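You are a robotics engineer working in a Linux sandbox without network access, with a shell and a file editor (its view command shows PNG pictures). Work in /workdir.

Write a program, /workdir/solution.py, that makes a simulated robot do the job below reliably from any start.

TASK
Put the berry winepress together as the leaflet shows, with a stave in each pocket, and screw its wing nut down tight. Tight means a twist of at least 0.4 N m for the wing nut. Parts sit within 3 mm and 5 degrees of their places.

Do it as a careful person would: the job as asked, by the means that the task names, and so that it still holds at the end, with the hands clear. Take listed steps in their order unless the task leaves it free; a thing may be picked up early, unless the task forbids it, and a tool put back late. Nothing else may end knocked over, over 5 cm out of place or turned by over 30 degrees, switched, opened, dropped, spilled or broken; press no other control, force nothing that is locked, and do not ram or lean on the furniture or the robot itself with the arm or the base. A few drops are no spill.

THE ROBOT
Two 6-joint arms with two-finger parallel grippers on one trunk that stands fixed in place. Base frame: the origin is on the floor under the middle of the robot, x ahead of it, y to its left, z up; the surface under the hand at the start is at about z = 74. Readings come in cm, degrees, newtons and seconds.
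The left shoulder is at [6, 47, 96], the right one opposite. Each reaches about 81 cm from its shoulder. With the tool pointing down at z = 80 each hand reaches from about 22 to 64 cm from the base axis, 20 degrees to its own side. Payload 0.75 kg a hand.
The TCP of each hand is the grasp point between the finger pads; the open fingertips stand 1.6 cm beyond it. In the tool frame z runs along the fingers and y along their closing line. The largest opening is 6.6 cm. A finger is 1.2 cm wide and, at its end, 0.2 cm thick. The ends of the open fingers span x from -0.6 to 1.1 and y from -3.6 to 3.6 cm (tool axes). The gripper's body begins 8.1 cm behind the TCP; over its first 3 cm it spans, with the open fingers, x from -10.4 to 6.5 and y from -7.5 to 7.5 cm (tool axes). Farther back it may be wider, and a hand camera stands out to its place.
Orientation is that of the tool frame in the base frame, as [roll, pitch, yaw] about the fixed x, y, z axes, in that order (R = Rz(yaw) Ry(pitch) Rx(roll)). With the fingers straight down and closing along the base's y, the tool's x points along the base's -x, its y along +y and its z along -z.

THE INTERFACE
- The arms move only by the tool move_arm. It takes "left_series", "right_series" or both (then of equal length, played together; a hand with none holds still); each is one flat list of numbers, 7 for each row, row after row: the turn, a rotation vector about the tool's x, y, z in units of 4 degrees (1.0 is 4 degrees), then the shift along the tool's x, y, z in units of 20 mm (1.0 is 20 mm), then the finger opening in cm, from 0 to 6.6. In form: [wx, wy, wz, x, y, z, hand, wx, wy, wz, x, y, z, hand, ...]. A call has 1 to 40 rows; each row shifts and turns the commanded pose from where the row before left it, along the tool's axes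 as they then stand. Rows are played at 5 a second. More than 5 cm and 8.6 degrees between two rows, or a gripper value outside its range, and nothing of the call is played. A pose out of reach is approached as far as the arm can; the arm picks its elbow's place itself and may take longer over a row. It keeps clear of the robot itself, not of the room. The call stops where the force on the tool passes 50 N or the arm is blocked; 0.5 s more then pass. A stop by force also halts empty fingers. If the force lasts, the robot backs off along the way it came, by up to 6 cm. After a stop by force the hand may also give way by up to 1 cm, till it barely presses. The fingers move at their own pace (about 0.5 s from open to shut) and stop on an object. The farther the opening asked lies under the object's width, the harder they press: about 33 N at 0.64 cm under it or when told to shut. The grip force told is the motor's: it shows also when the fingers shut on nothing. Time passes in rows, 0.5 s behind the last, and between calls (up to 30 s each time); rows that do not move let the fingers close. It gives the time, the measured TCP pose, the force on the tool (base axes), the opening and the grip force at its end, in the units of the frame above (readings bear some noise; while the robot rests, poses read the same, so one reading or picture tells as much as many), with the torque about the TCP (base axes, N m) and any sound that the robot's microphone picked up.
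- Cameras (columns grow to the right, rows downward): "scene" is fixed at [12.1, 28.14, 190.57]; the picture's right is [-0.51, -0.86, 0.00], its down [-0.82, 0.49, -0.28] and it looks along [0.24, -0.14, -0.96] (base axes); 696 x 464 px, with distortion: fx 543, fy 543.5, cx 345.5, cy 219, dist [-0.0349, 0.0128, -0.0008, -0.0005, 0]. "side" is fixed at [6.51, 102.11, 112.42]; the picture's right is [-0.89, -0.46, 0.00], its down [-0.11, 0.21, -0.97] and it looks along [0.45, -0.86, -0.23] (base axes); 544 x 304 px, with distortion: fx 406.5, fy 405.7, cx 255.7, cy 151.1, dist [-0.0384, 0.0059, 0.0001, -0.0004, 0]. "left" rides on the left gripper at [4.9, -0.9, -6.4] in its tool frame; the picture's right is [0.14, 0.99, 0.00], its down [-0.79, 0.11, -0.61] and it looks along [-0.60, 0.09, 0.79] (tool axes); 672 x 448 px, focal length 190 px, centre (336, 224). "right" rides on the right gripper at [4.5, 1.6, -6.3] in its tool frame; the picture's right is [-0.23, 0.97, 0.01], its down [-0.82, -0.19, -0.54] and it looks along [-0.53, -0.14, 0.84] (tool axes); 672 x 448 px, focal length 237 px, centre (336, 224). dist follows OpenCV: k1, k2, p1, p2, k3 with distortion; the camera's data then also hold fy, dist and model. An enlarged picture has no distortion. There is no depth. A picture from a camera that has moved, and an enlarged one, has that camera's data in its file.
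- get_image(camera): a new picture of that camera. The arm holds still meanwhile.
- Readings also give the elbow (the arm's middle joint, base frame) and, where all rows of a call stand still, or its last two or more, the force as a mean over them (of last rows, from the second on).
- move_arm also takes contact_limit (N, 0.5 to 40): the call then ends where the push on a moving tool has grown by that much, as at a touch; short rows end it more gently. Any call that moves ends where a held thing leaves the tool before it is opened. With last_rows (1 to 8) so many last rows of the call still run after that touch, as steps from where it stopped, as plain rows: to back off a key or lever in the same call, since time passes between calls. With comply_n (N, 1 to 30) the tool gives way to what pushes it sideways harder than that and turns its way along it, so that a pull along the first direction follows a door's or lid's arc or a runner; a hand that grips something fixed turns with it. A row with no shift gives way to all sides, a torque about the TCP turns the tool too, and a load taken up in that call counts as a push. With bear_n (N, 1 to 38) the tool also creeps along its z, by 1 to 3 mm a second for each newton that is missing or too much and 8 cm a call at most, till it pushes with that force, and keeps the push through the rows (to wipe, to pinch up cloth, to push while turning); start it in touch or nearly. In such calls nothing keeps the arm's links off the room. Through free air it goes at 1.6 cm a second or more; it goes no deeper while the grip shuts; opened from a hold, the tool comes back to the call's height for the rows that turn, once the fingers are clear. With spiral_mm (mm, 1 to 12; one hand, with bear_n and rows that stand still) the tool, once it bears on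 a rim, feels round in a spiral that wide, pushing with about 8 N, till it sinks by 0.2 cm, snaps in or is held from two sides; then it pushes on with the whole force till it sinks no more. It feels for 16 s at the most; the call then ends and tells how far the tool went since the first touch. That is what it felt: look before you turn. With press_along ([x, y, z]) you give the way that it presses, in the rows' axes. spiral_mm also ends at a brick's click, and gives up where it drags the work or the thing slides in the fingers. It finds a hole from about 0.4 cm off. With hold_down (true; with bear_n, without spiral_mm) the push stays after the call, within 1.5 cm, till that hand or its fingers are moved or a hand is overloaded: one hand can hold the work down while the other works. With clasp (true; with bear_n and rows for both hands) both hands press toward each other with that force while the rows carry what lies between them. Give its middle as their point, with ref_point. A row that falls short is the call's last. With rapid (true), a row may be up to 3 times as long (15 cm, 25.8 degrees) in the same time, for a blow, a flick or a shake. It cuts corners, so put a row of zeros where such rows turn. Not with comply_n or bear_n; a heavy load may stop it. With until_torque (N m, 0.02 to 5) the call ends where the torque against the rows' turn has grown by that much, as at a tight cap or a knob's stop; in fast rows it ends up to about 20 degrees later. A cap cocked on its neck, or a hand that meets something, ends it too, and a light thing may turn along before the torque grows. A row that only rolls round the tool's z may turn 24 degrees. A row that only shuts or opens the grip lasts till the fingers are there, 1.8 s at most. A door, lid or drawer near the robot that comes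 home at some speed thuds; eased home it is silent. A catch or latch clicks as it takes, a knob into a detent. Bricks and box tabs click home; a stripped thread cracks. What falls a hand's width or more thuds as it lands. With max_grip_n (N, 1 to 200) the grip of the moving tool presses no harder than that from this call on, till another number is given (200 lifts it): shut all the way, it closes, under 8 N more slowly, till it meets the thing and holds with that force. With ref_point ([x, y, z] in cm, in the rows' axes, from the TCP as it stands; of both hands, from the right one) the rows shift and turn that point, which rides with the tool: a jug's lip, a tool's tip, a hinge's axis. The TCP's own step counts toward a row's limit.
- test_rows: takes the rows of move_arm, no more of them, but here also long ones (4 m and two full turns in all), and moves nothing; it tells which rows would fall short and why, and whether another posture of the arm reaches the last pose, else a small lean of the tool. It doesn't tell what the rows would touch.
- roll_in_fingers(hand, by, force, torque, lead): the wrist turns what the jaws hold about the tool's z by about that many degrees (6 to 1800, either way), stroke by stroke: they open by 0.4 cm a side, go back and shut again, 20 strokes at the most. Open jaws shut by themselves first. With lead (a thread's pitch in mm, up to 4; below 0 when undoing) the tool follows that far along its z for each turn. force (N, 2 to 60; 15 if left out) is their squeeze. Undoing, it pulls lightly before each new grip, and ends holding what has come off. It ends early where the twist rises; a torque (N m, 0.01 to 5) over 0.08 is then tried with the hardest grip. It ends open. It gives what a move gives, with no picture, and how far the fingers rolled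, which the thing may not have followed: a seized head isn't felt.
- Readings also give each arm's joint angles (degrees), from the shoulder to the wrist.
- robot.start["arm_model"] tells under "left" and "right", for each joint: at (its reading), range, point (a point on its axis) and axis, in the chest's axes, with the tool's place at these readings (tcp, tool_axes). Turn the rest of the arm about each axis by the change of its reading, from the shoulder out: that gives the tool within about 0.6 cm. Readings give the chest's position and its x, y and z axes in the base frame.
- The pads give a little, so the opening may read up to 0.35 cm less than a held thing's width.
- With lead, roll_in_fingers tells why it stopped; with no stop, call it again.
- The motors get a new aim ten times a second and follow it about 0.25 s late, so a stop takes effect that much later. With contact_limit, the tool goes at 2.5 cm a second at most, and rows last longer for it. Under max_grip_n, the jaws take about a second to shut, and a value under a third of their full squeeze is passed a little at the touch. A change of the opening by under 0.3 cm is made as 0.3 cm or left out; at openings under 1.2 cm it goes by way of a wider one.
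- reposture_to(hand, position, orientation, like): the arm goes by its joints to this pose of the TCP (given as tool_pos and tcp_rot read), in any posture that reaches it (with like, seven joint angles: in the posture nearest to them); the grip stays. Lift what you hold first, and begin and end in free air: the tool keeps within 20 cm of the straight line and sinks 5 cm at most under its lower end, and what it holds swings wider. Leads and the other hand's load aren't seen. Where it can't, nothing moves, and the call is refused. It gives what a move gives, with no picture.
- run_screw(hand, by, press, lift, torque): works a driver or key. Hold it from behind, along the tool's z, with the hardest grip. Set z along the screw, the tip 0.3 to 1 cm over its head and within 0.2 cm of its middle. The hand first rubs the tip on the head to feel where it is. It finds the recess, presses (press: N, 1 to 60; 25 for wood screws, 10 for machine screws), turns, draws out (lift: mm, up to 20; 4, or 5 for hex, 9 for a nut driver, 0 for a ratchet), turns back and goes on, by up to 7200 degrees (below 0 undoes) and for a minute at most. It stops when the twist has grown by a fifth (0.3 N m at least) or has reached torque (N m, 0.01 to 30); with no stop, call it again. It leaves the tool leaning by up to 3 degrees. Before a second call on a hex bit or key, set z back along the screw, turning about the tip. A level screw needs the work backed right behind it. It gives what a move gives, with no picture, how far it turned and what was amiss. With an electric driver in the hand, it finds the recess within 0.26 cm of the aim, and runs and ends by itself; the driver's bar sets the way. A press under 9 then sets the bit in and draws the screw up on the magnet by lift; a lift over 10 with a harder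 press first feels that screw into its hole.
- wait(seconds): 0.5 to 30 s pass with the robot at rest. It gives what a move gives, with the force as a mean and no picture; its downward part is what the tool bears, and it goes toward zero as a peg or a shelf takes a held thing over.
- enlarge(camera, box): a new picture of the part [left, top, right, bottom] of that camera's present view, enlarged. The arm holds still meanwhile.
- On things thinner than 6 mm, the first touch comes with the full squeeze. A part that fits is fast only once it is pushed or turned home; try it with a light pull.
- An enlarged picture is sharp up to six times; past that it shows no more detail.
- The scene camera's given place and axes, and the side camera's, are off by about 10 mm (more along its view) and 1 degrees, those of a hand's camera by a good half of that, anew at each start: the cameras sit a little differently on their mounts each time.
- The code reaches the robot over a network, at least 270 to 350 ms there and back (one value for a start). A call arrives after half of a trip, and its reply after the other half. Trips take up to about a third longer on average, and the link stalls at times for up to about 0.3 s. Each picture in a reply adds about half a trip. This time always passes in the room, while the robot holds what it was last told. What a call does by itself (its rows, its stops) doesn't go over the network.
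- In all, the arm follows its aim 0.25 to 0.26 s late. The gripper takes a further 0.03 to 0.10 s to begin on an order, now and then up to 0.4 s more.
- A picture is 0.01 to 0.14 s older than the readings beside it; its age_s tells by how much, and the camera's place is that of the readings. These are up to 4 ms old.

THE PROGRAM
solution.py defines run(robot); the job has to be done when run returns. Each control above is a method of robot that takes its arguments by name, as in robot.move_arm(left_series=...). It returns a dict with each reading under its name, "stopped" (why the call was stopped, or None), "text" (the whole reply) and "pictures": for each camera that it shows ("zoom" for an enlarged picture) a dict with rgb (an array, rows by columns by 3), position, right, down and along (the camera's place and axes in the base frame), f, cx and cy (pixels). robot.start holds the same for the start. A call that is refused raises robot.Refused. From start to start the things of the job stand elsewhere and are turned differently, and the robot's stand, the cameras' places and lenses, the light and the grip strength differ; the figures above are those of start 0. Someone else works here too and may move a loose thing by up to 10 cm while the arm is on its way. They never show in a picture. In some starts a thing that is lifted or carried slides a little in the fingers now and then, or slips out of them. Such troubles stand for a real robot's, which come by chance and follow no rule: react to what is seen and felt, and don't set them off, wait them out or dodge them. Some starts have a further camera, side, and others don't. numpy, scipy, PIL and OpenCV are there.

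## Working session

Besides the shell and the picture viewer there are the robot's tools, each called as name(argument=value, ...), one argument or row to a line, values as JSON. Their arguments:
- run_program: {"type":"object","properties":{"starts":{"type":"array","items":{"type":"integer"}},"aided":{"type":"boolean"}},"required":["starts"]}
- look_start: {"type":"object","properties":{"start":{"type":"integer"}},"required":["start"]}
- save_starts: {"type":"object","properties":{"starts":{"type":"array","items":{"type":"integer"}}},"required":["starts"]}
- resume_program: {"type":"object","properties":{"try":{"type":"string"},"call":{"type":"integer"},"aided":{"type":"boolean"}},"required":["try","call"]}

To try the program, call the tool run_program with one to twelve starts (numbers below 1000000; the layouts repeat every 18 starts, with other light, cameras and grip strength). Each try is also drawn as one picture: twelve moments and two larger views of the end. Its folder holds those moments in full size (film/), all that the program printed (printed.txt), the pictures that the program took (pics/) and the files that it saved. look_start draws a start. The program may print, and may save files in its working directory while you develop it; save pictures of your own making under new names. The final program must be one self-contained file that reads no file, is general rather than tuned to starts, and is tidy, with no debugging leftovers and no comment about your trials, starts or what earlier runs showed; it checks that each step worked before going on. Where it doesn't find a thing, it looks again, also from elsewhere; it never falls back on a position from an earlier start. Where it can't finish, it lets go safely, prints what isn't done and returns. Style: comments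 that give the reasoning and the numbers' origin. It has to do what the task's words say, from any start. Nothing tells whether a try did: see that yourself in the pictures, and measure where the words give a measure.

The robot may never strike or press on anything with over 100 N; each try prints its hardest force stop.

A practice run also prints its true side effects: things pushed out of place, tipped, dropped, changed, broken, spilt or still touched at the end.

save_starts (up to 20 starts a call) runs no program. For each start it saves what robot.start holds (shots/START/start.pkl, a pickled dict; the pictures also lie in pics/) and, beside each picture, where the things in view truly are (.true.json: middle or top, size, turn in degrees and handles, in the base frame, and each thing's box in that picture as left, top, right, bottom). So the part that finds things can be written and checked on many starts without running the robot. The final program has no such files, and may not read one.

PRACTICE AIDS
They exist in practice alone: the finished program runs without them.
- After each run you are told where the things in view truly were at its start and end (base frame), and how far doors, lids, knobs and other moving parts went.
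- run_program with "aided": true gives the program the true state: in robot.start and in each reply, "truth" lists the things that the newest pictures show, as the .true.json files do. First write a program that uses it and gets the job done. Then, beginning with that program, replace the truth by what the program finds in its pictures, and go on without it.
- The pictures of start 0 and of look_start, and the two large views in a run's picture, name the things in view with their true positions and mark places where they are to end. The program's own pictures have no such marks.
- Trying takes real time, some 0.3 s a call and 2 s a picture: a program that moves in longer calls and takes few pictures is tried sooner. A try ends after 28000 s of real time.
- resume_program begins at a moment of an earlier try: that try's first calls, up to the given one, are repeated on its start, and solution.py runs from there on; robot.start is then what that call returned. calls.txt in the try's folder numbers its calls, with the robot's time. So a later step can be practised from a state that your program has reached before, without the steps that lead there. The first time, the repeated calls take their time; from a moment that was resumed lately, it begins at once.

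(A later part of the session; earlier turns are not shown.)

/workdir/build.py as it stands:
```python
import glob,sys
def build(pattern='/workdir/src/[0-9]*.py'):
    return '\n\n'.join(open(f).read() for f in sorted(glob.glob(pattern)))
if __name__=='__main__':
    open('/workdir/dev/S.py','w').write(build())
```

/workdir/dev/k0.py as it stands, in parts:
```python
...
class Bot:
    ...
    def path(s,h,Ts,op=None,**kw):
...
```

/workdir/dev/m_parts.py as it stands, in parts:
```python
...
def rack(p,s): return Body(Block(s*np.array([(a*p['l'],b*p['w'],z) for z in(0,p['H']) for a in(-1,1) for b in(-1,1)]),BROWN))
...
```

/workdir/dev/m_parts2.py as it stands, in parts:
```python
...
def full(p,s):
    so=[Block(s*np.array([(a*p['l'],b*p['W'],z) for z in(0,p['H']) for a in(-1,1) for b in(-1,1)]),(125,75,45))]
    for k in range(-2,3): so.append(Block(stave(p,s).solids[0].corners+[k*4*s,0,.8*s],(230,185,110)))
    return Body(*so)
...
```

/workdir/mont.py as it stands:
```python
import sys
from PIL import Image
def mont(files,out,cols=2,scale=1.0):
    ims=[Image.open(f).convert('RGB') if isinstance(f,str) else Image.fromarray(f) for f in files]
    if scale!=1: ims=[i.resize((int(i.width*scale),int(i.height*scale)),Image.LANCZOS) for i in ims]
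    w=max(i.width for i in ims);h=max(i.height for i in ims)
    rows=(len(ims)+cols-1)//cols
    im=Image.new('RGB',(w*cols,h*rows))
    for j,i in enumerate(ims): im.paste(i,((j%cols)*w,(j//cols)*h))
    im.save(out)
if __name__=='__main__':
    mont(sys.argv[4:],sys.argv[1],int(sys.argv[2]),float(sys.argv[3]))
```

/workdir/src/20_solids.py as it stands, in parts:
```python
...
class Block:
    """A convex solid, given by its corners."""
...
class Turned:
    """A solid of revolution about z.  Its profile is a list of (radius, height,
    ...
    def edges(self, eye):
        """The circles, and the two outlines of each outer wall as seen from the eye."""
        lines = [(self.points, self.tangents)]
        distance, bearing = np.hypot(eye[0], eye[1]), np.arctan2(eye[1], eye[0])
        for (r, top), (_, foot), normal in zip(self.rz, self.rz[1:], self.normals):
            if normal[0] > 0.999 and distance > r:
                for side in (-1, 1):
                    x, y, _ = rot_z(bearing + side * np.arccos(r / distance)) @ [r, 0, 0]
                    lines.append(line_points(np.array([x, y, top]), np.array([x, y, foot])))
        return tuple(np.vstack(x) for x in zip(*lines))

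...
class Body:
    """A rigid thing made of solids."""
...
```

```bash
cd /workdir && cat dev/m_parts2.py && cat shots/1/pics/000_scene.true.json | head -c 1800; ls shots/1 shots/1/pics
```

```text
from m_parts import *
import m_cal, m_base
from collections import defaultdict
data={st:pickle.load(open(f'/tmp/cal{st}.pkl','rb')) for st in SC}; ims=[]
pars=pickle.load(open('/tmp/parts.pkl','rb'))
pars['pressing plate'].update(H=3.6,t=1.3,Rh=1.8,c=.15,b=.15); pars['thrust collar'].update(H=1.2,c=.1,d=.2); pars['hoop'].update(H=1.6,L=3.6,t=.5); pars['drain disc'].update(H=1.8)
def full(p,s):
    so=[Block(s*np.array([(a*p['l'],b*p['W'],z) for z in(0,p['H']) for a in(-1,1) for b in(-1,1)]),(125,75,45))]
    for k in range(-2,3): so.append(Block(stave(p,s).solids[0].corners+[k*4*s,0,.8*s],(230,185,110)))
    return Body(*so)
M['stave']=(full,None); pars['stave'].update(l=10.,W=3.,H=2.4,L=8.)
col=defaultdict(list)
def colours(name,v,body,T):
    px=np.mgrid[4:v.size[0]-4:6,4:v.size[1]-4:6].reshape(2,-1).T
    t,c=cast([(body,T)],v.T[:3,3],v.rays(px.astype(float))); rgb=v.rgb[px[:,1],px[:,0]]
    key=np.round(c/4).astype(int)*4
    for k in np.unique(key,axis=0):
        m=(key==k).all(1)
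        if m.sum()>25: col[(name if tuple(k)!=(72,96,72) else '',tuple(int(a) for a in k))].append(np.median(rgb[m],0))
for name,(mk,_) in M.items():
    obs=[]; par=pars[name]
    for st,(x,P) in data.items():
        s=SC[st]*x[4]; tr=P[0]['truth']; body=mk(par,s)
        Q=[e for e in P if e['tag']==name and e['cam'] in k0.SH]; n=8 if name=='stave' else 4
        for g in range(0,len(Q),n):
            vs=[View(e['pic'],e['C']) for e in Q[g:g+n]]
            t=[t for t in tr if t['name']==name][0 if name!='stave' else 2 if g==0 else 7]
            T=pose(rot_z((t['yaw']+90*(name=='hoop'))*DEG),[*t['centre'][:2],x[2]-.12])
            w,T1=sweep(vs[0],body,T,1.0); e=vs[0].T[:3,3]; d=T1[:3,3]+body.centre-e; T[:3,3]=e+d*(T[2,3]+body.centre[2]-e[2])/d[2]-body.centre
            f=refine(vs,body,T,[.3,.3,.1,.003,.003,.05],reaches=(24,16,12,8,5,5,3))
            print('  ',st,'%.2f'%(f.T[2,3]-x[2]),end='')
            obs+=[dict(view=v,T=f.T,slack=[.004,.004,.0005,.0003,.0003,.002],s=s) for v in vs]
    print(name); bundle(mk,par,[k for k in par if (k!='H' or name in('stave','hoop','wing nut')) and k!='L'],obs,[10,8,6,5,4,3,3,3,2,2] if name=='stave' else [5,4,3,3,3,2,2],sig=.02)
    for o in obs: colours(name,o['view'],mk(par,o['s']),o['T'])
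    if name in('stave','pressing plate','hoop'):
        for o in (obs[4],obs[10]): ims.append(draw(o['view'],mk(par,o['s']),o['T'])[20:428,110:562])
for st,(x,P) in data.items():
    b=m_base.make_base(m_cal.par,SC[st]*x[4])
    for e in P:
        if e['tag']=='base' and e['cam'] in k0.SH: colours('base',View(e['pic'],e['C']),b,pose(rot_z(x[3]),x[:3]))
for k,v in col.items():
    if len(v)>7: print(k,len(v),np.mean(v,0).round())
def fingers(p,op):
    so=[]
    for e in(-1,1):
        c=[(x,e*(op/2+y),z) for x0,x1,y0,y1,z in[(p['a0'],p['a1'],p['i0'],p['o0'],p['zt']),(p['b0'],p['b1'],p['i1'],p['o1'],-3.)] for x in(x0,x1) for y in(y0,y1)]
        so.append(Block(c,(35,35,33)))
    return Body(*so)
par=dict(a0=-.6,a1=.6,i0=0.05,o0=.25,zt=1.6,b0=-1.2,b1=1.2,i1=.2,o1=2.,); obs=[]
for st,(x,P) in data.items():
    for e in P:
        if e['tag']=='fing' and e['r'][e['cam']+'_grip_width']>1: obs.append(dict(view=View(e['pic'],e['Mt']),T=np.eye(4),slack=[.001]*3+[.0001,.0001,.001],s=e['r'][e['cam']+'_grip_width']))
print([e['r'][e['cam']+'_grip_width'] for e in P if e['tag']=='fing'][::2])
bundle(fingers,par,list(par),obs,[30,30,24,20,16,16,12,10,8,6,5,4,3,3],sig=.05)
for o in (obs[16],obs[20],obs[21],obs[27]): ims.append(draw(o['view'],fingers(par,o['s']),o['T'])[20:428,110:562])
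mont(ims,'/tmp/a.png',5,.9); print({k:round(v,3) for k,v in m_cal.par.items()})
{"time_s": 0.0, "things": [{"name": "stave", "centre": [37.8, 27.4, 78.8], "size": [2.3, 0.9, 7.7], "yaw": 85.0, "tilt": 0, "foot_top_z": [75.0, 82.7], "box": [219, 267, 236, 277]}, {"name": "stave", "centre": [37.5, 23.6, 78.8], "size": [2.3, 0.9, 7.7], "yaw": 85.0, "tilt": 0, "foot_top_z": [75.0, 82.7], "box": [236, 267, 252, 277]}, {"name": "stave", "centre": [37.2, 19.7, 78.8], "size": [2.3, 0.9, 7.7], "yaw": -97.0, "tilt": 0, "foot_top_z": [75.0, 82.7], "box": [254, 267, 269, 277]}, {"name": "stave", "centre": [36.8, 15.9, 78.8], "size": [2.3, 0.9, 7.7], "yaw": 85.0, "tilt": 0, "foot_top_z": [75.0, 82.7], "box": [271, 267, 285, 277]}, {"name": "stave", "centre": [36.5, 12.1, 78.8], "size": [2.3, 0.9, 7.7], "yaw": 85.0, "tilt": 0, "foot_top_z": [75.0, 82.7], "box": [288, 267, 302, 277]}, {"name": "stave", "centre": [44.5, -25.7, 78.8], "size": [2.3, 0.9, 7.7], "yaw": 62.0, "tilt": 0, "foot_top_z": [75.0, 82.7], "box": [447, 216, 462, 231]}, {"name": "stave", "centre": [42.7, -29.1, 78.8], "size": [2.3, 0.9, 7.7], "yaw": 62.0, "tilt": 0, "foot_top_z": [75.0, 82.7], "box": [462, 222, 477, 236]}, {"name": "stave", "centre": [40.9, -32.5, 78.8], "size": [2.3, 0.9, 7.7], "yaw": 62.0, "tilt": 0, "foot_top_z": [75.0, 82.7], "box": [477, 228, 494, 242]}, {"name": "stave", "centre": [39.2, -35.9, 78.8], "size": [2.3, 0.9, 7.7], "yaw": 62.0, "tilt": 0, "foot_top_z": [75.0, 82.7], "box": [492, 235, 509, 249]}, {"name": "stave", "centre": [37.4, -39.3, 78.8], "size": [2.3, 0.9, 7.7], "yaw": -116.0, "tilt": 0, "foot_top_z": [75.0, 82.7], "box": [508, 241, 525, 254]}, {"name": "drain disc", "centre": [54.4, 26.0, 75.1], "size": [8.1, 8.1, 1.7], "yaw": 180.0, "tilt": 0, "foot_top_z": [74.2, 75.9], "box":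 [221, 195, 253, 226]}, {"name": "pressing plate", "centre": [36.9, 3.3, 75.9]shots/1:
pics
start.pkl

shots/1/pics:
000_left.json
000_left.png
000_left.true.json
000_right.json
000_right.png
000_right.true.json
000_scene.json
000_scene.png
000_scene.true.json
000_side.json
000_side.png
000_side.true.json
```

View /workdir/start0/pics/000_scene.png

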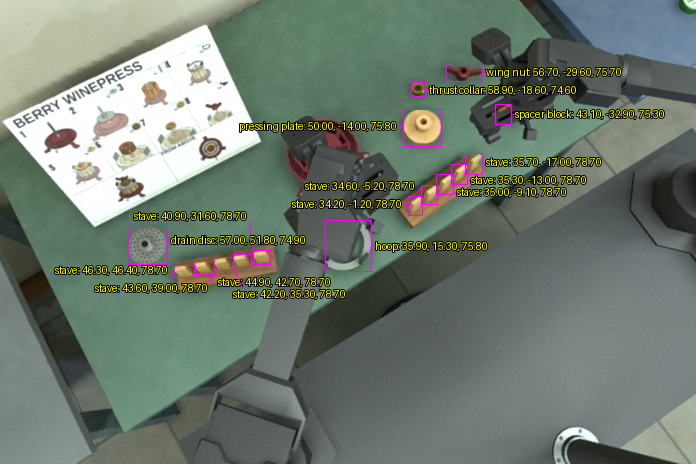

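View /workdir/start0/pics/000_side.png

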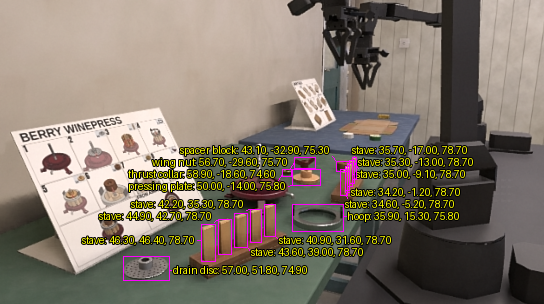

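```bash
cd /workdir/dev && cat > /tmp/t.py <<'E'
import sys; sys.path.insert(0,'/workdir/dev')
from dv import *
x,P=pickle.load(open('/tmp/cal2.pkl','rb'))
g=lambda im:(255*(im/255.)**.7).astype(np.uint8)
sel=[]
for tag,idx in [('base',[0,3,6]),('hoop',[3]),('wing nut',[3]),('stave',[6]),('fing',[0,4]),('hand',[0])]:
    Q=[e for e in P if e['tag']==tag]
    sel+=[g(Q[i]['pic']['rgb']) for i in idx]
mont(sel,'/tmp/a.png',3,.75)
import json
for s in range(18):
    d=pickle.load(open(f'/workdir/shots/{s}/start.pkl','rb'))
    th=json.load(open(f'/workdir/shots/{s}/pics/000_scene.true.json'))['things']
    st=[t for t in th if t['name']=='stave']
    print(s,' '.join('%s(%d,%d%s)'%(t['name'].split()[-1][:4],*t['centre'][:2],',%d'%t['yaw'] if t['name'] in('hoop','wing nut') else '') for t in th if t['name']!='stave'),' '.join('rack(%d,%d,%d)'%(*t['centre'][:2],t['yaw']%180) for t in st[2::5]))
E
python /tmp/t.py
```

```text
0 disc(57,51) plat(50,-14) bloc(43,-32) coll(58,-18) hoop(35,15,-161) nut(56,-29,54) rack(43,39,70) rack(35,-9,95)
1 disc(54,26) plat(36,3) bloc(34,-52) coll(54,-24) hoop(58,7,90) nut(61,-48,-71) rack(37,19,83) rack(40,-32,62)
2 disc(64,45) plat(52,-23) bloc(28,-32) coll(59,-35) hoop(58,15,-157) nut(35,-6,80) rack(44,30,81) rack(39,-30,68)
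3 disc(46,35) plat(33,9) bloc(43,-39) coll(44,-4) hoop(66,-38,-127) nut(50,-5,68) rack(31,31,111) rack(38,-18,101)
4 disc(31,9) plat(64,-16) bloc(65,-40) coll(46,-19) hoop(50,32,-151) nut(60,-30,105) rack(31,35,103) rack(36,-21,90)
5 disc(43,46) plat(54,-42) bloc(43,-44) coll(62,-40) hoop(31,0,-76) nut(65,-10,-43) rack(37,25,58) rack(41,-21,73)
6 disc(40,57) plat(57,-7) bloc(29,-29) coll(41,4) hoop(46,26,142) nut(56,7,-8) rack(27,39,105) rack(32,-6,45)
7 disc(49,39) plat(63,-25) bloc(31,-34) coll(71,-37) hoop(39,1,-49) nut(46,-19,-120) rack(48,18,106) rack(44,-35,68)
8 disc(52,41) plat(35,13) bloc(69,-22) coll(25,-37) hoop(56,24,154) nut(39,-49,135) rack(37,31,80) rack(28,-7,49)
9 disc(56,-22) plat(33,-10) bloc(59,28) coll(40,-27) hoop(48,8,13) nut(64,-51,-14) rack(32,8,69) rack(25,-29,98)
10 disc(66,-15) plat(38,-1) bloc(57,33) coll(59,-32) hoop(54,15,150) nut(39,-42,-179) rack(37,21,84) rack(35,-19,77)
11 disc(63,-23) plat(41,4) bloc(56,45) coll(49,-43) hoop(65,14,-167) nut(42,-39,-116) rack(44,21,83) rack(49,-21,105)
12 disc(39,38) plat(55,18) bloc(38,-48) coll(37,-35) hoop(53,-17,132) nut(69,-26,112) rack(34,18,96) rack(29,-18,82)
13 disc(48,58) plat(36,14) bloc(67,-39) coll(61,-7) hoop(57,30,-25) nut(51,-6,-69) rack(34,33,95) rack(41,-14,91)
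14 disc(63,30) plat(54,9) bloc(55,-19) coll(65,-20) hoop(58,-37,-117) nut(34,-2,26) rack(39,14,90) rack(28,-31,75)
15 disc(47,17) plat(42,-25) bloc(56,-20) coll(54,-46) hoop(27,-12,-24) nut(65,-45,20) rack(34,7,88) rack(30,-36,82)
16 disc(50,42) plat(64,37) bloc(37,8) coll(23,-20) hoop(46,-28,33) nut(38,-42,-21) rack(49,19,100) rack(34,-17,80)
17 disc(58,50) plat(65,-31) bloc(32,-7) coll(42,-44) hoop(58,28,98) nut(67,-13,69) rack(46,27,74) rack(41,-23,45)
```

View /tmp/a.png

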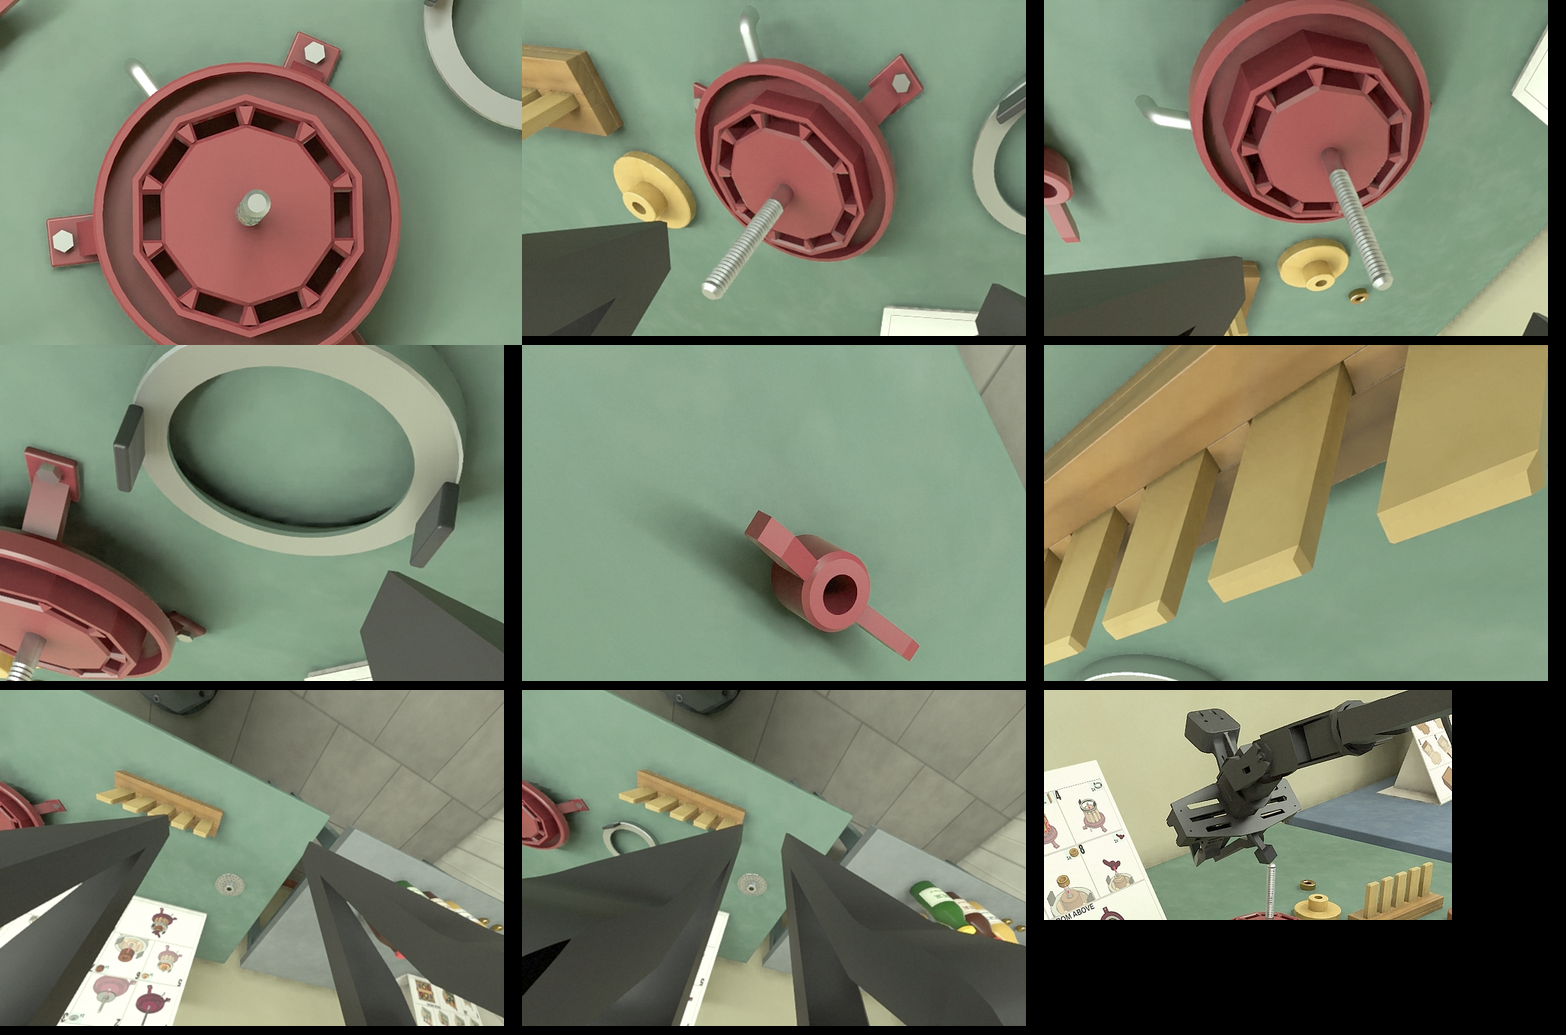

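```bash
cd /workdir && cat > src/10_geometry.py <<'E'
import cv2
import numpy as np
from scipy.optimize import least_squares
from scipy.spatial import ConvexHull
from scipy.spatial.transform import Rotation

# --------------------------------------------------------------------------
# Geometry.  Lengths are in cm, angles in radians, poses are 4 x 4 matrices.
# Most helpers take stacks of their arguments as well.
# --------------------------------------------------------------------------

DEG = np.pi / 180
UP = np.array([0.0, 0.0, 1.0])


def rot_about(axis, angle):
    i, j = (axis + 1) % 3, (axis + 2) % 3
    R = np.zeros(np.shape(angle) + (3, 3))
    R[..., axis, axis] = 1
    R[..., i, i] = R[..., j, j] = np.cos(angle)
    R[..., j, i], R[..., i, j] = np.sin(angle), -np.sin(angle)
    return R


def rot_x(angle):
    return rot_about(0, angle)


def rot_y(angle):
    return rot_about(1, angle)


def rot_z(angle):
    return rot_about(2, angle)


def rot_of(vector):
    return cv2.Rodrigues(np.array(vector, float))[0]


def turn_of(R):
    return Rotation.from_matrix(R[..., :3, :3]).as_rotvec()


def norm(v):
    return np.linalg.norm(v, axis=-1)


def unit(v):
    return v / np.maximum(norm(v), 1e-12)[..., None]


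def wrap(a, period=2 * np.pi):
    return (a + period / 2) % period - period / 2


def bearing(v):
    return np.arctan2(v[..., 1], v[..., 0])


def pose(R=np.eye(3), p=(0, 0, 0)):
    T = np.zeros(np.broadcast_shapes(np.shape(R)[:-2], np.shape(p)[:-1]) + (4, 4))
    T[..., :3, :3], T[..., :3, 3], T[..., 3, 3] = R, p, 1
    return T


def inv(T):
    return np.linalg.inv(T)


def apply(T, points):
    """Points moved by a pose; a stack of poses gives a stack of point sets."""
    return np.asarray(points) @ np.swapaxes(T[..., :3, :3], -1, -2) + (T[:3, 3] if T.ndim == 2 else T[..., None, :3, 3])


def shifted(T, by):
    return pose(T[..., :3, :3], T[..., :3, 3] + by)


def twist(x):
    """The pose for a shift x[:3] and a rotation vector x[3:6]."""
    return pose(rot_of(x[3:6]), x[:3])


def untwist(T):
    return np.concatenate([T[..., :3, 3], turn_of(T)], -1)


def between(A, B, step):
    """Poses on the straight way from A to B, step cm or 4 * step degrees apart at most."""
    x = untwist(inv(A) @ B)
    n = int(max(norm(x[:3]), norm(x[3:]) / (4 * DEG)) / step) + 1
    return np.array([A @ twist(x * k / n) for k in range(n + 1)])


def yaw_of(T):
    return np.arctan2(T[1, 0] - T[0, 1], T[0, 0] + T[1, 1])


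def lean_of(T):
    return np.arccos(np.clip(T[..., 2, 2], -1, 1))
E
cat > src/30_parts.py <<'E'
# --------------------------------------------------------------------------
# The parts, measured in close-up pictures.  A kit's sizes all differ from
# these by one common factor, which is measured anew on its base.  Each part's
# origin is the middle of its underside.
# --------------------------------------------------------------------------

GREEN, RED, DARK_RED = (82, 102, 80), (135, 45, 52), (63, 18, 23)
PALE, BROWN, BRASS = (205, 157, 94), (133, 85, 54), (135, 99, 42)
GREY, STEEL, BLACK = (145, 140, 128), (185, 180, 175), (50, 49, 46)

POCKET_RADIUS, POCKET_FLOOR, DECK, SPINDLE_TOP = 5.0, 3.86, 5.62, 16.45
STAVE_WIDTH, STAVE_THICKNESS, STAVE_LENGTH = 2.4, 0.9, 8.0
SLOT_PITCH, SLOT_FLOOR, RACK_TOP = 4.0, 0.8, 2.4


def box(xs, ys, zs):
    return np.array([(x, y, z) for x in xs for y in ys for z in zs], float)


def polygon(sides, apothem, z, turn=0.0):
    a = turn + (np.arange(sides) + 0.5) * 2 * np.pi / sides
    return np.c_[np.cos(a), np.sin(a), 0 * a] * apothem / np.cos(np.pi / sides) + z * UP


def bored(s, colour, *corners):
    """A turned part: its profile from the top of the bore round to the bore's foot."""
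    shaded = tuple(0.6 * c for c in colour)
    colours = [colour] * (len(corners) - 1) + [shaded, shaded]
    return Turned([(s * r, s * z, c) for (r, z), c in zip(corners + corners[:1], colours)])


def base_body(s):
    def block(corners, colour, turn=0.0):
        return Block(s * np.array(corners) @ rot_z(turn).T, colour)

    def turned(*profile):
        return Turned([(s * r, s * z, c) for r, z, c in profile])

    floor, lip, half = POCKET_FLOOR, DECK - 0.23, np.tan(18 * DEG)
    tray = turned((0, floor, DARK_RED), (7.57, floor, DARK_RED), (7.57, 4.6, RED), (7.96, 4.6, RED),
                  (8.09, 4.47, RED), (8.09, 3.45, RED), (0, 3.44, RED))
    spindle = turned((0, SPINDLE_TOP, GREY), (0.45, SPINDLE_TOP, GREY), (0.68, SPINDLE_TOP - 0.31, STEEL),
                     (0.68, 7.58, (180, 90, 100)), (0.68, DECK, RED))       # its smooth foot mirrors the deck
    deck = block(np.vstack([polygon(10, a, z, 18 * DEG) for a, z in ((4.33, DECK), (4.52, lip), (4.52, floor))]), RED)
    wall = [(r, side * r * half, z) for side in (-1, 1)
            for r, z in ((5.48, floor), (5.48, lip), (5.67, DECK), (6.0, DECK), (6.0, floor))]
    divider = [corner for r, z in ((4.03, floor), (4.03, lip), (4.42, DECK))
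               for corner in ((r, 0, z), (5.655, (5.655 - r) * half, z), (5.655, (r - 5.655) * half, z))]
    solids = [tray, spindle, deck]
    for turn in np.arange(10) * 36 * DEG:
        solids += [block(wall, RED, turn + 18 * DEG), block(divider, RED, turn)]
    for turn in np.arange(3) * 120 * DEG:
        leg = np.vstack([box((8.3, 9.1), (-0.89, 0.89), [0.41]), box((5.77, 6.57), (-0.89, 0.89), [3.44])])
        bolt = np.vstack([polygon(6, 0.53, z) for z in (0.41, 0.91)]) + [9.79, 0, 0]
        solids += [block(box((8.4, 10.58), (-1.29, 1.29), (0, 0.41)), RED, turn), block(leg, RED, turn),
                   block(bolt, GREY, turn)]
    return Body(*solids)


def stave_body(s):
    w, t = STAVE_WIDTH / 2, STAVE_THICKNESS / 2
    ends = box((0.15 - w, w - 0.15), (-t, t), (0, STAVE_LENGTH))
    return Body(Block(s * np.vstack([ends, box((-w, w), (-t, t), (0.25, STAVE_LENGTH - 0.25))]), (230, 180, 108)))


def rack_body(s):
    return Body(Block(s * box((-10.4, 10.4), (-3, 3), (0, RACK_TOP)), BROWN))


def hoop_body(s):
    """A cap for the staves' tops, with its two lugs on the y axis."""
    side = (90, 108, 87)    # bright metal that mirrors the table
    ring = ((4.63, 1.6, GREY), (6.05, 1.6, GREY), (6.15, 1.5, side), (6.15, 0, side), (5.7, 0, side),
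            (5.7, 1.3, side), (4.63, 1.3, side), (4.63, 1.6, side))
    lugs = [Block(s * box((-1.35, 1.35), (5.55 * e, 6.05 * e), (1.6, 3.6)), BLACK) for e in (-1, 1)]
    return Body(Turned([(s * r, s * z, c) for r, z, c in ring]), *lugs)


def nut_body(s):
    """The wing nut, with its wings on the x axis."""
    wing = ((1.3, 0.53), (1.3, 2.22), (3.4, 3.42), (4.2, 3.21), (4.2, 2.41), (3.77, 1.82))
    wings = [Block([(s * e * x, s * y, s * z) for x, z in wing for y in (-0.4, 0.4)], RED) for e in (-1, 1)]
    return Body(bored(s, RED, (0.75, 2.42), (1.29, 2.42), (1.5, 2.21), (1.5, 0), (0.75, 0)), *wings)


def kit_bodies(s):
    return {
        "base": base_body(s), "rack": rack_body(s), "stave": stave_body(s), "hoop": hoop_body(s),
        "wing nut": nut_body(s),
        "drain disc": Body(bored(s, GREY, (0.76, 1.8), (1.3, 1.8), (1.3, 0.27), (4.19, 0.27), (4.19, 0), (0.76, 0))),
        "pressing plate": Body(bored(s, PALE, (0.76, 3.6), (1.8, 3.6), (1.8, 1.4), (4.2, 1.4), (4.3, 1.3),
                                     (4.3, 0.15), (4.15, 0), (0.76, 0))),
        "spacer block": Body(bored(s, PALE, (0.76, 2.4), (0.96, 2.6), (2.45, 2.6), (2.6, 2.45), (2.6, 0.15),
                                   (2.45, 0), (0.96, 0), (0.76, 0.2))),
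        "thrust collar": Body(bored(s, BRASS, (0.76, 1.03), (0.93, 1.2), (1.5, 1.2), (1.6, 1.1), (1.6, 0.1),
                                    (1.5, 0), (0.93, 0), (0.76, 0.17))),
    }
E
sed -i 's/distance, bearing = np.hypot(eye\[0\], eye\[1\]), np.arctan2(eye\[1\], eye\[0\])/distance = norm(eye[:2])/; s/rot_z(bearing + side/rot_z(bearing(eye) + side/' src/20_solids.py
sed -n 1,22p dev/m_parts.py | cut -c1-260
cat > /tmp/t.py <<'E'
import sys; sys.path.insert(0,'/workdir/dev')
from dv import *
print(pickle.load(open('/tmp/baseT2.pkl','rb'))[0]['bph'])
L=pickle.load(open('/workdir/runs/006_start2/log.pkl','rb'))
e=[e for e in L if e['kind']=='move'][30]
print({k:v for k,v in e['r'].items() if k not in('truth',)})
e=[e for e in L if e['kind']=='pic'][30]
print({k:v for k,v in e['pic'].items() if k!='rgb'})
E
python /tmp/t.py; cp /tmp/cal*.pkl /tmp/baseT2.pkl /tmp/parts.pkl dev/
```

```text
from dv import *
import k0
PALE=(200,150,85); BROWN=(150,90,50); BRASS=(130,105,35); BLACK=(45,43,42); GREY=(150,145,140); SIDE=(120,140,125)
def dk(c): return tuple(.6*np.array(c))
def Tn(pr,s): return Turned([(r*s,z*s,c) for r,z,c in pr])
def disc(p,s): return Body(Tn([(p['r'],0,dk(SIDE)),(p['r'],p['H'],GREY),(p['Rh'],p['H'],GREY),(p['Rh'],p['t'],GREY),(p['R'],p['t'],GREY),(p['R'],0,GREY),(p['r'],0,GREY)],s))
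def plate(p,s): c=p['c'];return Body(Tn([(p['r'],0,dk(PALE)),(p['r'],p['H'],PALE),(p['Rh']-c,p['H'],PALE),(p['Rh'],p['H']-c,PALE),(p['Rh'],p['t'],PALE),(p['R']-c,p['t'],PALE),(p['R'],p['t']-c,PALE),(p['R'],p['b'],PALE),(p['R']-p['b'],0,PALE),(p['r'],0,PALE)],s
def ring(C):
    def f(p,s): c=p['c'];d=p['d'];return Body(Tn([(p['r'],d,dk(C)),(p['r'],p['H']-d,C),(p['r']+d,p['H'],C),(p['R']-c,p['H'],C),(p['R'],p['H']-c,C),(p['R'],c,C),(p['R']-c,0,C),(p['r']+d,0,C),(p['r'],d,C)],s))
    return f
def hoop(p,s):
    so=[Tn([(p['r'],p['H']-p['t'],SIDE),(p['r'],p['H'],GREY),(p['R']-p['c'],p['H'],GREY),(p['R'],p['H']-p['c'],SIDE),(p['R'],0,SIDE),(5.7,0,dk(GREEN)),(5.7,p['H']-p['t'],SIDE),(p['r'],p['H']-p['t'],SIDE)],s)]
    for e in(-1,1): so.append(Block(s*np.array([(x,e*y,z) for x in(-p['w'],p['w']) for y in(p['y0'],p['y1']) for z in(p['H'],p['L'])]),BLACK))
    return Body(*so)
def nut(p,s):
    c=p['c'];so=[Tn([(p['r'],0,dk(RED)),(p['r'],p['H'],RED),(p['R']-c,p['H'],RED),(p['R'],p['H']-c,RED),(p['R'],p['b'],RED),(p['R']-p['b'],0,RED),(p['r'],0,RED)],s)]
    for e in(-1,1): so.append(Block(s*np.array([(e*x,y,z) for x,z in[(1.3,p['z0']),(1.3,p['z1']),(p['x2'],p['z2']),(p['x3'],p['z3']),(p['x3'],p['z4']),(p['x5'],p['z5'])] for y in(-p['w'],p['w'])]),RED))
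    return Body(*so)
def stave(p,s): return Body(Block(s*np.array([(a*x,b*y,z) for x,y,z in[(p['w']-p['c'],p['t']-p['c'],0),(p['w'],p['t'],p['cz']),(p['w'],p['t'],p['L']-p['cz']),(p['w']-p['c'],p['t']-p['c'],p['L'])] for a in(-1,1) for b in(-1,1)]),PALE))
def rack(p,s): return Body(Block(s*np.array([(a*p['l'],b*p['w'],z) for z in(0,p['H']) for a in(-1,1) for b in(-1,1)]),BROWN))
M={'drain disc':(disc,dict(r=.76,H=1.8,Rh=1.3,t=.25,R=4.2)),'pressing plate':(plate,dict(r=.76,H=3.6,Rh=1.8,t=1.2,R=4.3,c=.1,b=.1)),
'spacer block':(ring(BROWN),dict(r=.76,H=2.6,R=2.6,c=.1,d=.2)),'thrust collar':(ring(BRASS),dict(r=.76,H=1.2,R=1.6,c=.1,d=.15)),
0.0014177292374138364
{'stopped': None, 'text': "time_s: 76.2\nleft_tool_pos: [42.02, 0.07, 102.09]\nleft_tcp_rot: [141.2, -8.3, 61.0]\nleft_force: [-10.1, 19.5, -6.7]\nleft_mean force: [-10.38, 20.2, -6.19]\nleft_ft_torque: [-0.25, -0.24, -0.18]\nleft_grip_width: 6.59\nleft_gripper_force: 0.1\nleft_joint angles: [60.8, 27.6, 0.0, 66.9, -30.2, 57.9, -51.2]\nleft_elbow: [15.4, 30.3, 119.78]\nright_tool_pos: [35.15, -44.76, 104.7]\nright_tcp_rot: [179.4, -1.0, 179.8]\nright_force: [12.2, 1.4, 5.0]\nright_mean force: [11.5, 1.63, 4.44]\nright_ft_torque: [-0.08, 0.35, 0.0]\nright_grip_width: 6.59\nright_gripper_force: 0.0\nright_joint angles: [4.0, -12.0, 0.0, 105.6, 0.7, 87.3, 4.1]\nright_elbow: [5.62, -47.0, 126.61]\nleft joints allow a turn about the tool's z of: [120.0, -220.0]\nchest position: [0.01, 0.01, 96.0]\nchest axes: [[1.0, 0.0, 0.0], [0.0, 1.0, 0.0], [0.0, 0.0, 1.0]]", 'time_s': 76.2, 'left_tool_pos': [42.02, 0.07, 102.09], 'left_tcp_rot': [141.2, -8.3, 61.0], 'left_force': [-10.1, 19.5, -6.7], 'left_mean force': [-10.38, 20.2, -6.19], 'left_ft_torque': [-0.25, -0.24, -0.18], 'left_grip_width': 6.59, 'left_gripper_force': 0.1, 'left_joint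 angles': [60.8, 27.6, 0.0, 66.9, -30.2, 57.9, -51.2], 'left_elbow': [15.4, 30.3, 119.78], 'right_tool_pos': [35.15, -44.76, 104.7], 'right_tcp_rot': [179.4, -1.0, 179.8], 'right_force': [12.2, 1.4, 5.0], 'right_mean force': [11.5, 1.63, 4.44], 'right_ft_torque': [-0.08, 0.35, 0.0], 'right_grip_width': 6.59, 'right_gripper_force': 0.0, 'right_joint angles': [4.0, -12.0, 0.0, 105.6, 0.7, 87.3, 4.1], 'right_elbow': [5.62, -47.0, 126.61], "left joints allow a turn about the tool's z of": [120.0, -220.0], 'chest position': [0.01, 0.01, 96.0], 'chest axes': [[1.0, 0.0, 0.0], [0.0, 1.0, 0.0], [0.0, 0.0, 1.0]]}
{'position': array([ 41.64,  16.03, 101.61]), 'right': array([ 0.42,  0.87, -0.27]), 'down': array([ 0.6 , -0.05,  0.8 ]), 'along': array([ 0.68, -0.49, -0.54]), 'f': 516.5, 'cx': 451.5, 'cy': 429.5, 'age_s': 0.026}
```

```bash
cd /workdir && cat > src/50_kinematics.py <<'E'
# --------------------------------------------------------------------------
# Kinematics.  The lengths and ranges are those of robot.start["arm_model"];
# the angles are counted about z, y, y, z, y, z from an upright arm.
# --------------------------------------------------------------------------

SHOULDERS = {"left": np.array([6.0, 47.0, 96.0]), "right": np.array([6.0, -47.0, 96.0])}
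UPPER_ARM, FOREARM, HAND = np.array([6.0, 0.0, 30.0]), 30.0, 20.0
STRAIGHT = np.arctan2(UPPER_ARM[0], UPPER_ARM[2])       # the elbow's angle in a stretched arm

# The postures that are used.  They leave room for the lead that the soft joints
# need, and keep off the straight elbow and wrist, where a pose no longer tells
# the joints' angles.
LOWEST = np.array([-110, -60, 26, -150, 14, -168]) * DEG
HIGHEST = np.array([110, 66, 150, 150, 118, 168]) * DEG


def links(q):
    """The pose of the link behind each joint, and last the TCP's, from the shoulder."""
    steps = (0 * UP, 0 * UP, UPPER_ARM, FOREARM * UP, 0 * UP, 0 * UP)
    poses = [np.eye(4)]
    for joint, (axis, step) in enumerate(zip((2, 1, 1, 2, 1, 2), steps)):
        poses.append(poses[-1] @ pose(rot_about(axis, q[..., joint]), step))
    return poses[1:] + [poses[-1] @ pose(p=HAND * UP)]


def forward(q):
    return links(q)[-1]


def inverse(T):
    """The joint angles for a TCP pose given from the shoulder, with the elbow up.
    Out of reach, the elbow comes out straight."""
    wrist = T[..., :3, 3] - HAND * T[..., :3, 2]
    upper = norm(UPPER_ARM)
    bend = np.arccos(np.clip((norm(wrist) ** 2 - upper ** 2 - FOREARM ** 2) / (2 * upper * FOREARM), -1, 1))
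    waist = bearing(wrist)
    pitch = np.arctan2(norm(wrist[..., :2]), wrist[..., 2])
    pitch = pitch - np.arctan2(FOREARM * np.sin(bend), upper + FOREARM * np.cos(bend))
    M = rot_y(-pitch - bend) @ rot_z(-waist) @ T[..., :3, :3]
    return np.stack([waist, pitch - STRAIGHT, bend + STRAIGHT, bearing(M[..., 2]), lean_of(M),
                     np.arctan2(M[..., 2, 1], -M[..., 2, 0])], -1)


def leeway(q):
    """How far a posture lies inside the postures that are used; below 0 outside."""
    return np.minimum(q - LOWEST, HIGHEST - q).min(-1)
E
cat > solution.py <<'E'
import sys; sys.path.insert(0,'/workdir/dev')
from dv import *
def run(robot):
    log=[]; rng=np.random.default_rng(2)
    def read(r,h): return inverse(pose(Rotation.from_euler('xyz',r[h+'_tcp_rot'],degrees=True).as_matrix(),r[h+'_tool_pos']-SHOULDERS[h]))
    cmd={}
    def rep(h,q):
        T=forward(q); r=robot.reposture_to(hand=h,position=(T[:3,3]+SHOULDERS[h]).tolist(),orientation=Rotation.from_matrix(T[:3,:3]).as_euler('xyz',degrees=True).tolist())
        cmd[h]=q; log.append(('rep',h,q,read(r,h),r['time_s'],r['stopped'],r[h+'_force'])); return r
    def go(h,q,tag,step=2.,still=0):
        n=int(abs(q-cmd[h]).max()/DEG/step)+1
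        qs=np.vstack([np.linspace(cmd[h],q,n+1)]+[q]*still); Ts=forward(qs); x=untwist(inv(Ts[:-1])@Ts[1:])
        rows=np.c_[x[:,3:]/DEG/4,x[:,:3]/2,np.full(len(x),4)]
        for i in range(0,len(rows),40): r=robot.move_arm(**{h+'_series':rows[i:i+40].ravel().tolist()})
        cmd[h]=q; log.append((tag,h,q,read(r,h),r['time_s'],r['stopped'],r[h+'_force']))
        if r['stopped'] or 'short' in r['text']: print(tag,q/DEG,r['stopped'],r['text'][:200])
    try:
        home=inverse(pose(rot_y(np.pi),[29,0,12]))
        for h in SHOULDERS: r=rep(h,home)
        print(r['text'][:300])
        for h in SHOULDERS:
            for k in range(16):
                while True:
                    a=rng.uniform(-25,25)*DEG
                    T=pose(rot_z(a+rng.uniform(-70,70)*DEG)@rot_y(np.pi-rng.uniform(0,60)*DEG)@rot_z(rng.uniform(-3,3)),rot_z(a)@[rng.uniform(30,72),0,rng.uniform(0,14)])
                    q=inverse(T)
                    if leeway(q)>5*DEG and (T[0,3]<42 or T[2,3]>10): break
                if k%4==0: rep(h,q)
                else: go(h,q,'far')
                for d in (1,-1):
                    e=rng.choice([-1,1],6) if d==1 else -e
                    go(h,q+2.5*DEG*e,'a',1.); go(h,cmd[h],'still',still=2)
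                    if d==-1:
                        for i in range(3): go(h,cmd[h]+.15*DEG*e,'small')
            q=np.array([0,40,60,0,60,0])*DEG; go(h,q,'far')
            for b in (45,35,30,26,22,18,22,26,30,35):
                q=np.array([0,40+(60-b)/2,b,0,60,0])*DEG; go(h,q,'reach',1.)
            go(h,home,'far')
    finally: pickle.dump(log,open('log.pkl','wb'))
E
```

```text
(no output)
```

run_program(
  starts=[1,2,4],
  aided=true,
)

```text
start 1: the program ran to its end; ended at 684 s after 301 calls; force stops 0; side effects: none; picture: runs/007_start1/film.png
truly, at the start (base frame, cm): stave middle [37.8, 27.4, 78.8], turned 85.0 degrees; stave middle [37.5, 23.6, 78.8], turned 85.0 degrees; stave middle [37.2, 19.7, 78.8], turned -97.0 degrees; stave middle [36.8, 15.9, 78.8], turned 85.0 degrees; stave middle [36.5, 12.1, 78.8], turned 85.0 degrees; stave middle [44.5, -25.7, 78.8], turned 62.0 degrees; stave middle [42.7, -29.1, 78.8], turned 62.0 degrees; stave middle [40.9, -32.5, 78.8], turned 62.0 degrees; stave middle [39.2, -35.9, 78.8], turned 62.0 degrees; stave middle [37.4, -39.3, 78.8], turned -116.0 degrees; drain disc middle [54.4, 26.0, 75.1], turned 180.0 degrees; pressing plate middle [36.9, 3.3, 75.9], turned 47.0 degrees; spacer block middle [34.7, -52.1, 75.5], turned -76.0 degrees; thrust collar middle [54.0, -24.8, 74.8], turned -112.0 degrees; hoop middle [58.4, 7.2, 75.9], turned 90.0 degrees; wing nut middle [61.8, -48.5, 75.8], turned -71.0 degrees
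truly, at the end (base frame, cm): stave middle [37.8, 27.4, 78.8], turned 85.0 degrees; stave middle [37.5, 23.6, 78.8], turned 85.0 degrees; stave middle [37.2, 19.7, 78.8], turned -97.0 degrees; stave middle [36.8, 15.9, 78.8], turned 85.0 degrees; stave middle [36.5, 12.1, 78.8], turned 85.0 degrees; stave middle [44.5, -25.7, 78.8], turned 62.0 degrees; stave middle [42.7, -29.1, 78.8], turned 62.0 degrees; stave middle [40.9, -32.5, 78.8], turned 62.0 degrees; stave middle [39.2, -35.9, 78.8], turned 62.0 degrees; stave middle [37.4, -39.3, 78.8], turned -116.0 degrees; drain disc middle [54.4, 26.0, 75.1], turned 180.0 degrees; pressing plate middle [36.9, 3.3, 75.9], turned 47.0 degrees; spacer block middle [34.7, -52.1, 75.5], turned -76.0 degrees; thrust collar middle [54.0, -24.8, 74.8], turned -112.0 degrees; hoop middle [58.4, 7.2, 75.9], turned 90.0 degrees; wing nut middle [61.8, -48.5, 75.8], turned -71.0 degrees
time_s: 2.3
left_tool_pos: [35.37, 47.05, 107.15]
left_tcp_rot: [-179.9, -1.4, -180.0]
left_force: [12.2, 0.3, 3.7]
left_ft_torque: [0.05, -0.29, 0.03]
left_grip_width: 6.59
left_gripper_force: 0.0
left_joint angles: [-0.1, -11.4, 0.0, 100.4, 0.1, 92.5, -0.2]
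left_elbow: [5.9, 47.02, 126.59]
right_t

start 2: the program ran to its end; ended at 710 s after 301 calls; force stops 0; side effects: none; picture: runs/007_start2/film.png
truly, at the start (base frame, cm): stave middle [45.8, 37.9, 78.2], turned -98.0 degrees; stave middle [45.1, 34.0, 78.2], turned 81.0 degrees; stave middle [44.5, 30.1, 78.2], turned 81.0 degrees; stave middle [43.9, 26.1, 78.2], turned 81.0 degrees; stave middle [43.3, 22.2, 78.2], turned 81.0 degrees; stave middle [42.7, -22.7, 78.2], turned 68.0 degrees; stave middle [41.2, -26.4, 78.2], turned 68.0 degrees; stave middle [39.7, -30.1, 78.2], turned 68.0 degrees; stave middle [38.2, -33.8, 78.2], turned -115.0 degrees; stave middle [36.7, -37.5, 78.2], turned 68.0 degrees; drain disc middle [64.4, 45.5, 74.3], turned 25.0 degrees; pressing plate middle [52.8, -23.8, 75.2], turned 138.0 degrees; spacer block middle [28.4, -32.5, 74.7], turned -117.0 degrees; thrust collar middle [59.4, -35.5, 74.0], turned -16.0 degrees; hoop middle [58.2, 15.0, 75.2], turned -157.0 degrees; wing nut middle [35.8, -6.6, 75.1], turned 80.0 degrees
truly, at the end (base frame, cm): stave middle [45.8, 37.9, 78.2], turned -98.0 degrees; stave middle [45.1, 34.0, 78.2], turned 81.0 degrees; stave middle [44.5, 30.1, 78.2], turned 81.0 degrees; stave middle [43.9, 26.1, 78.2], turned 81.0 degrees; stave middle [43.3, 22.2, 78.2], turned 81.0 degrees; stave middle [42.7, -22.7, 78.2], turned 68.0 degrees; stave middle [41.2, -26.4, 78.2], turned 68.0 degrees; stave middle [39.7, -30.1, 78.2], turned 68.0 degrees; stave middle [38.2, -33.8, 78.2], turned -115.0 degrees; stave middle [36.7, -37.5, 78.2], turned 68.0 degrees; drain disc middle [64.4, 45.5, 74.3], turned 25.0 degrees; pressing plate middle [52.8,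 -23.8, 75.2], turned 138.0 degrees; spacer block middle [28.4, -32.5, 74.7], turned -117.0 degrees; thrust collar middle [59.4, -35.5, 74.0], turned -16.0 degrees; hoop middle [58.2, 15.0, 75.2], turned -157.0 degrees; wing nut middle [35.8, -6.6, 75.1], turned 80.0 degrees
time_s: 4.2
left_tool_pos: [35.29, 46.93, 107.21]
left_tcp_rot: [-179.9, -1.5, -179.9]
left_force: [12.6, -0.3, 6.9]
left_ft_torque: [-0.05, 0.34, 0.02]
left_grip_width: 6.59
left_gripper_force: 0.0
left_joint angles: [0.0, -11.6, 0.0, 100.4, 0.2, 92.7, 0.1]
left_elbow: [5.8, 46.99, 126.61]
right_to

start 4: the program ran to its end; ended at 710 s after 301 calls; force stops 0; side effects: none; picture: runs/007_start4/film.png
truly, at the start (base frame, cm): stave middle [30.1, 42.7, 78.1], turned 103.0 degrees; stave middle [31.0, 38.9, 78.1], turned 103.0 degrees; stave middle [31.9, 35.0, 78.1], turned 103.0 degrees; stave middle [32.9, 31.1, 78.1], turned 103.0 degrees; stave middle [33.8, 27.3, 78.1], turned 103.0 degrees; stave middle [36.9, -13.7, 78.1], turned 91.0 degrees; stave middle [36.9, -17.6, 78.1], turned 90.0 degrees; stave middle [36.9, -21.6, 78.1], turned 90.0 degrees; stave middle [36.9, -25.6, 78.1], turned 90.0 degrees; stave middle [36.9, -29.5, 78.1], turned 90.0 degrees; drain disc middle [31.9, 9.2, 74.3], turned -63.0 degrees; pressing plate middle [64.3, -16.2, 75.2], turned -30.0 degrees; spacer block middle [65.5, -40.2, 74.7], turned 15.0 degrees; thrust collar middle [46.1, -19.0, 74.0], turned 34.0 degrees; hoop middle [50.4, 32.4, 75.2], turned -151.0 degrees; wing nut middle [60.8, -30.1, 75.1], turned 105.0 degrees
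truly, at the end (base frame, cm): stave middle [30.1, 42.7, 78.1], turned 103.0 degrees; stave middle [31.0, 38.9, 78.1], turned 103.0 degrees; stave middle [31.9, 35.0, 78.1], turned 103.0 degrees; stave middle [32.9, 31.1, 78.1], turned 103.0 degrees; stave middle [33.8, 27.3, 78.1], turned 103.0 degrees; stave middle [36.9, -13.7, 78.1], turned 91.0 degrees; stave middle [36.9, -17.6, 78.1], turned 90.0 degrees; stave middle [36.9, -21.6, 78.1], turned 90.0 degrees; stave middle [36.9, -25.6, 78.1], turned 90.0 degrees; stave middle [36.9, -29.5, 78.1], turned 90.0 degrees; drain disc middle [31.9, 9.2, 74.3], turned -63.0 degrees; pressing plate middle [64.3, -16.2, 75.2], turned -30.0 degrees; spacer block middle [65.5, -40.2, 74.7], turned 15.0 degrees; thrust collar middle [46.1, -19.0, 74.0], turned 34.0 degrees; hoop middle [50.4, 32.4, 75.2], turned -151.0 degrees; wing nut middle [60.8, -30.1, 75.1], turned 105.0 degrees
time_s: 4.3
left_tool_pos: [35.27, 46.96, 107.21]
left_tcp_rot: [-179.9, -1.5, -180.0]
left_force: [13.8, -1.1, 6.7]
left_ft_torque: [0.05, 0.35, 0.01]
left_grip_width: 6.6
left_gripper_force: 0.0
left_joint angles: [0.0, -11.6, 0.0, 100.5, 0.1, 92.6, 0.0]
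left_elbow: [5.78, 47.01, 126.6]
right_tool
```

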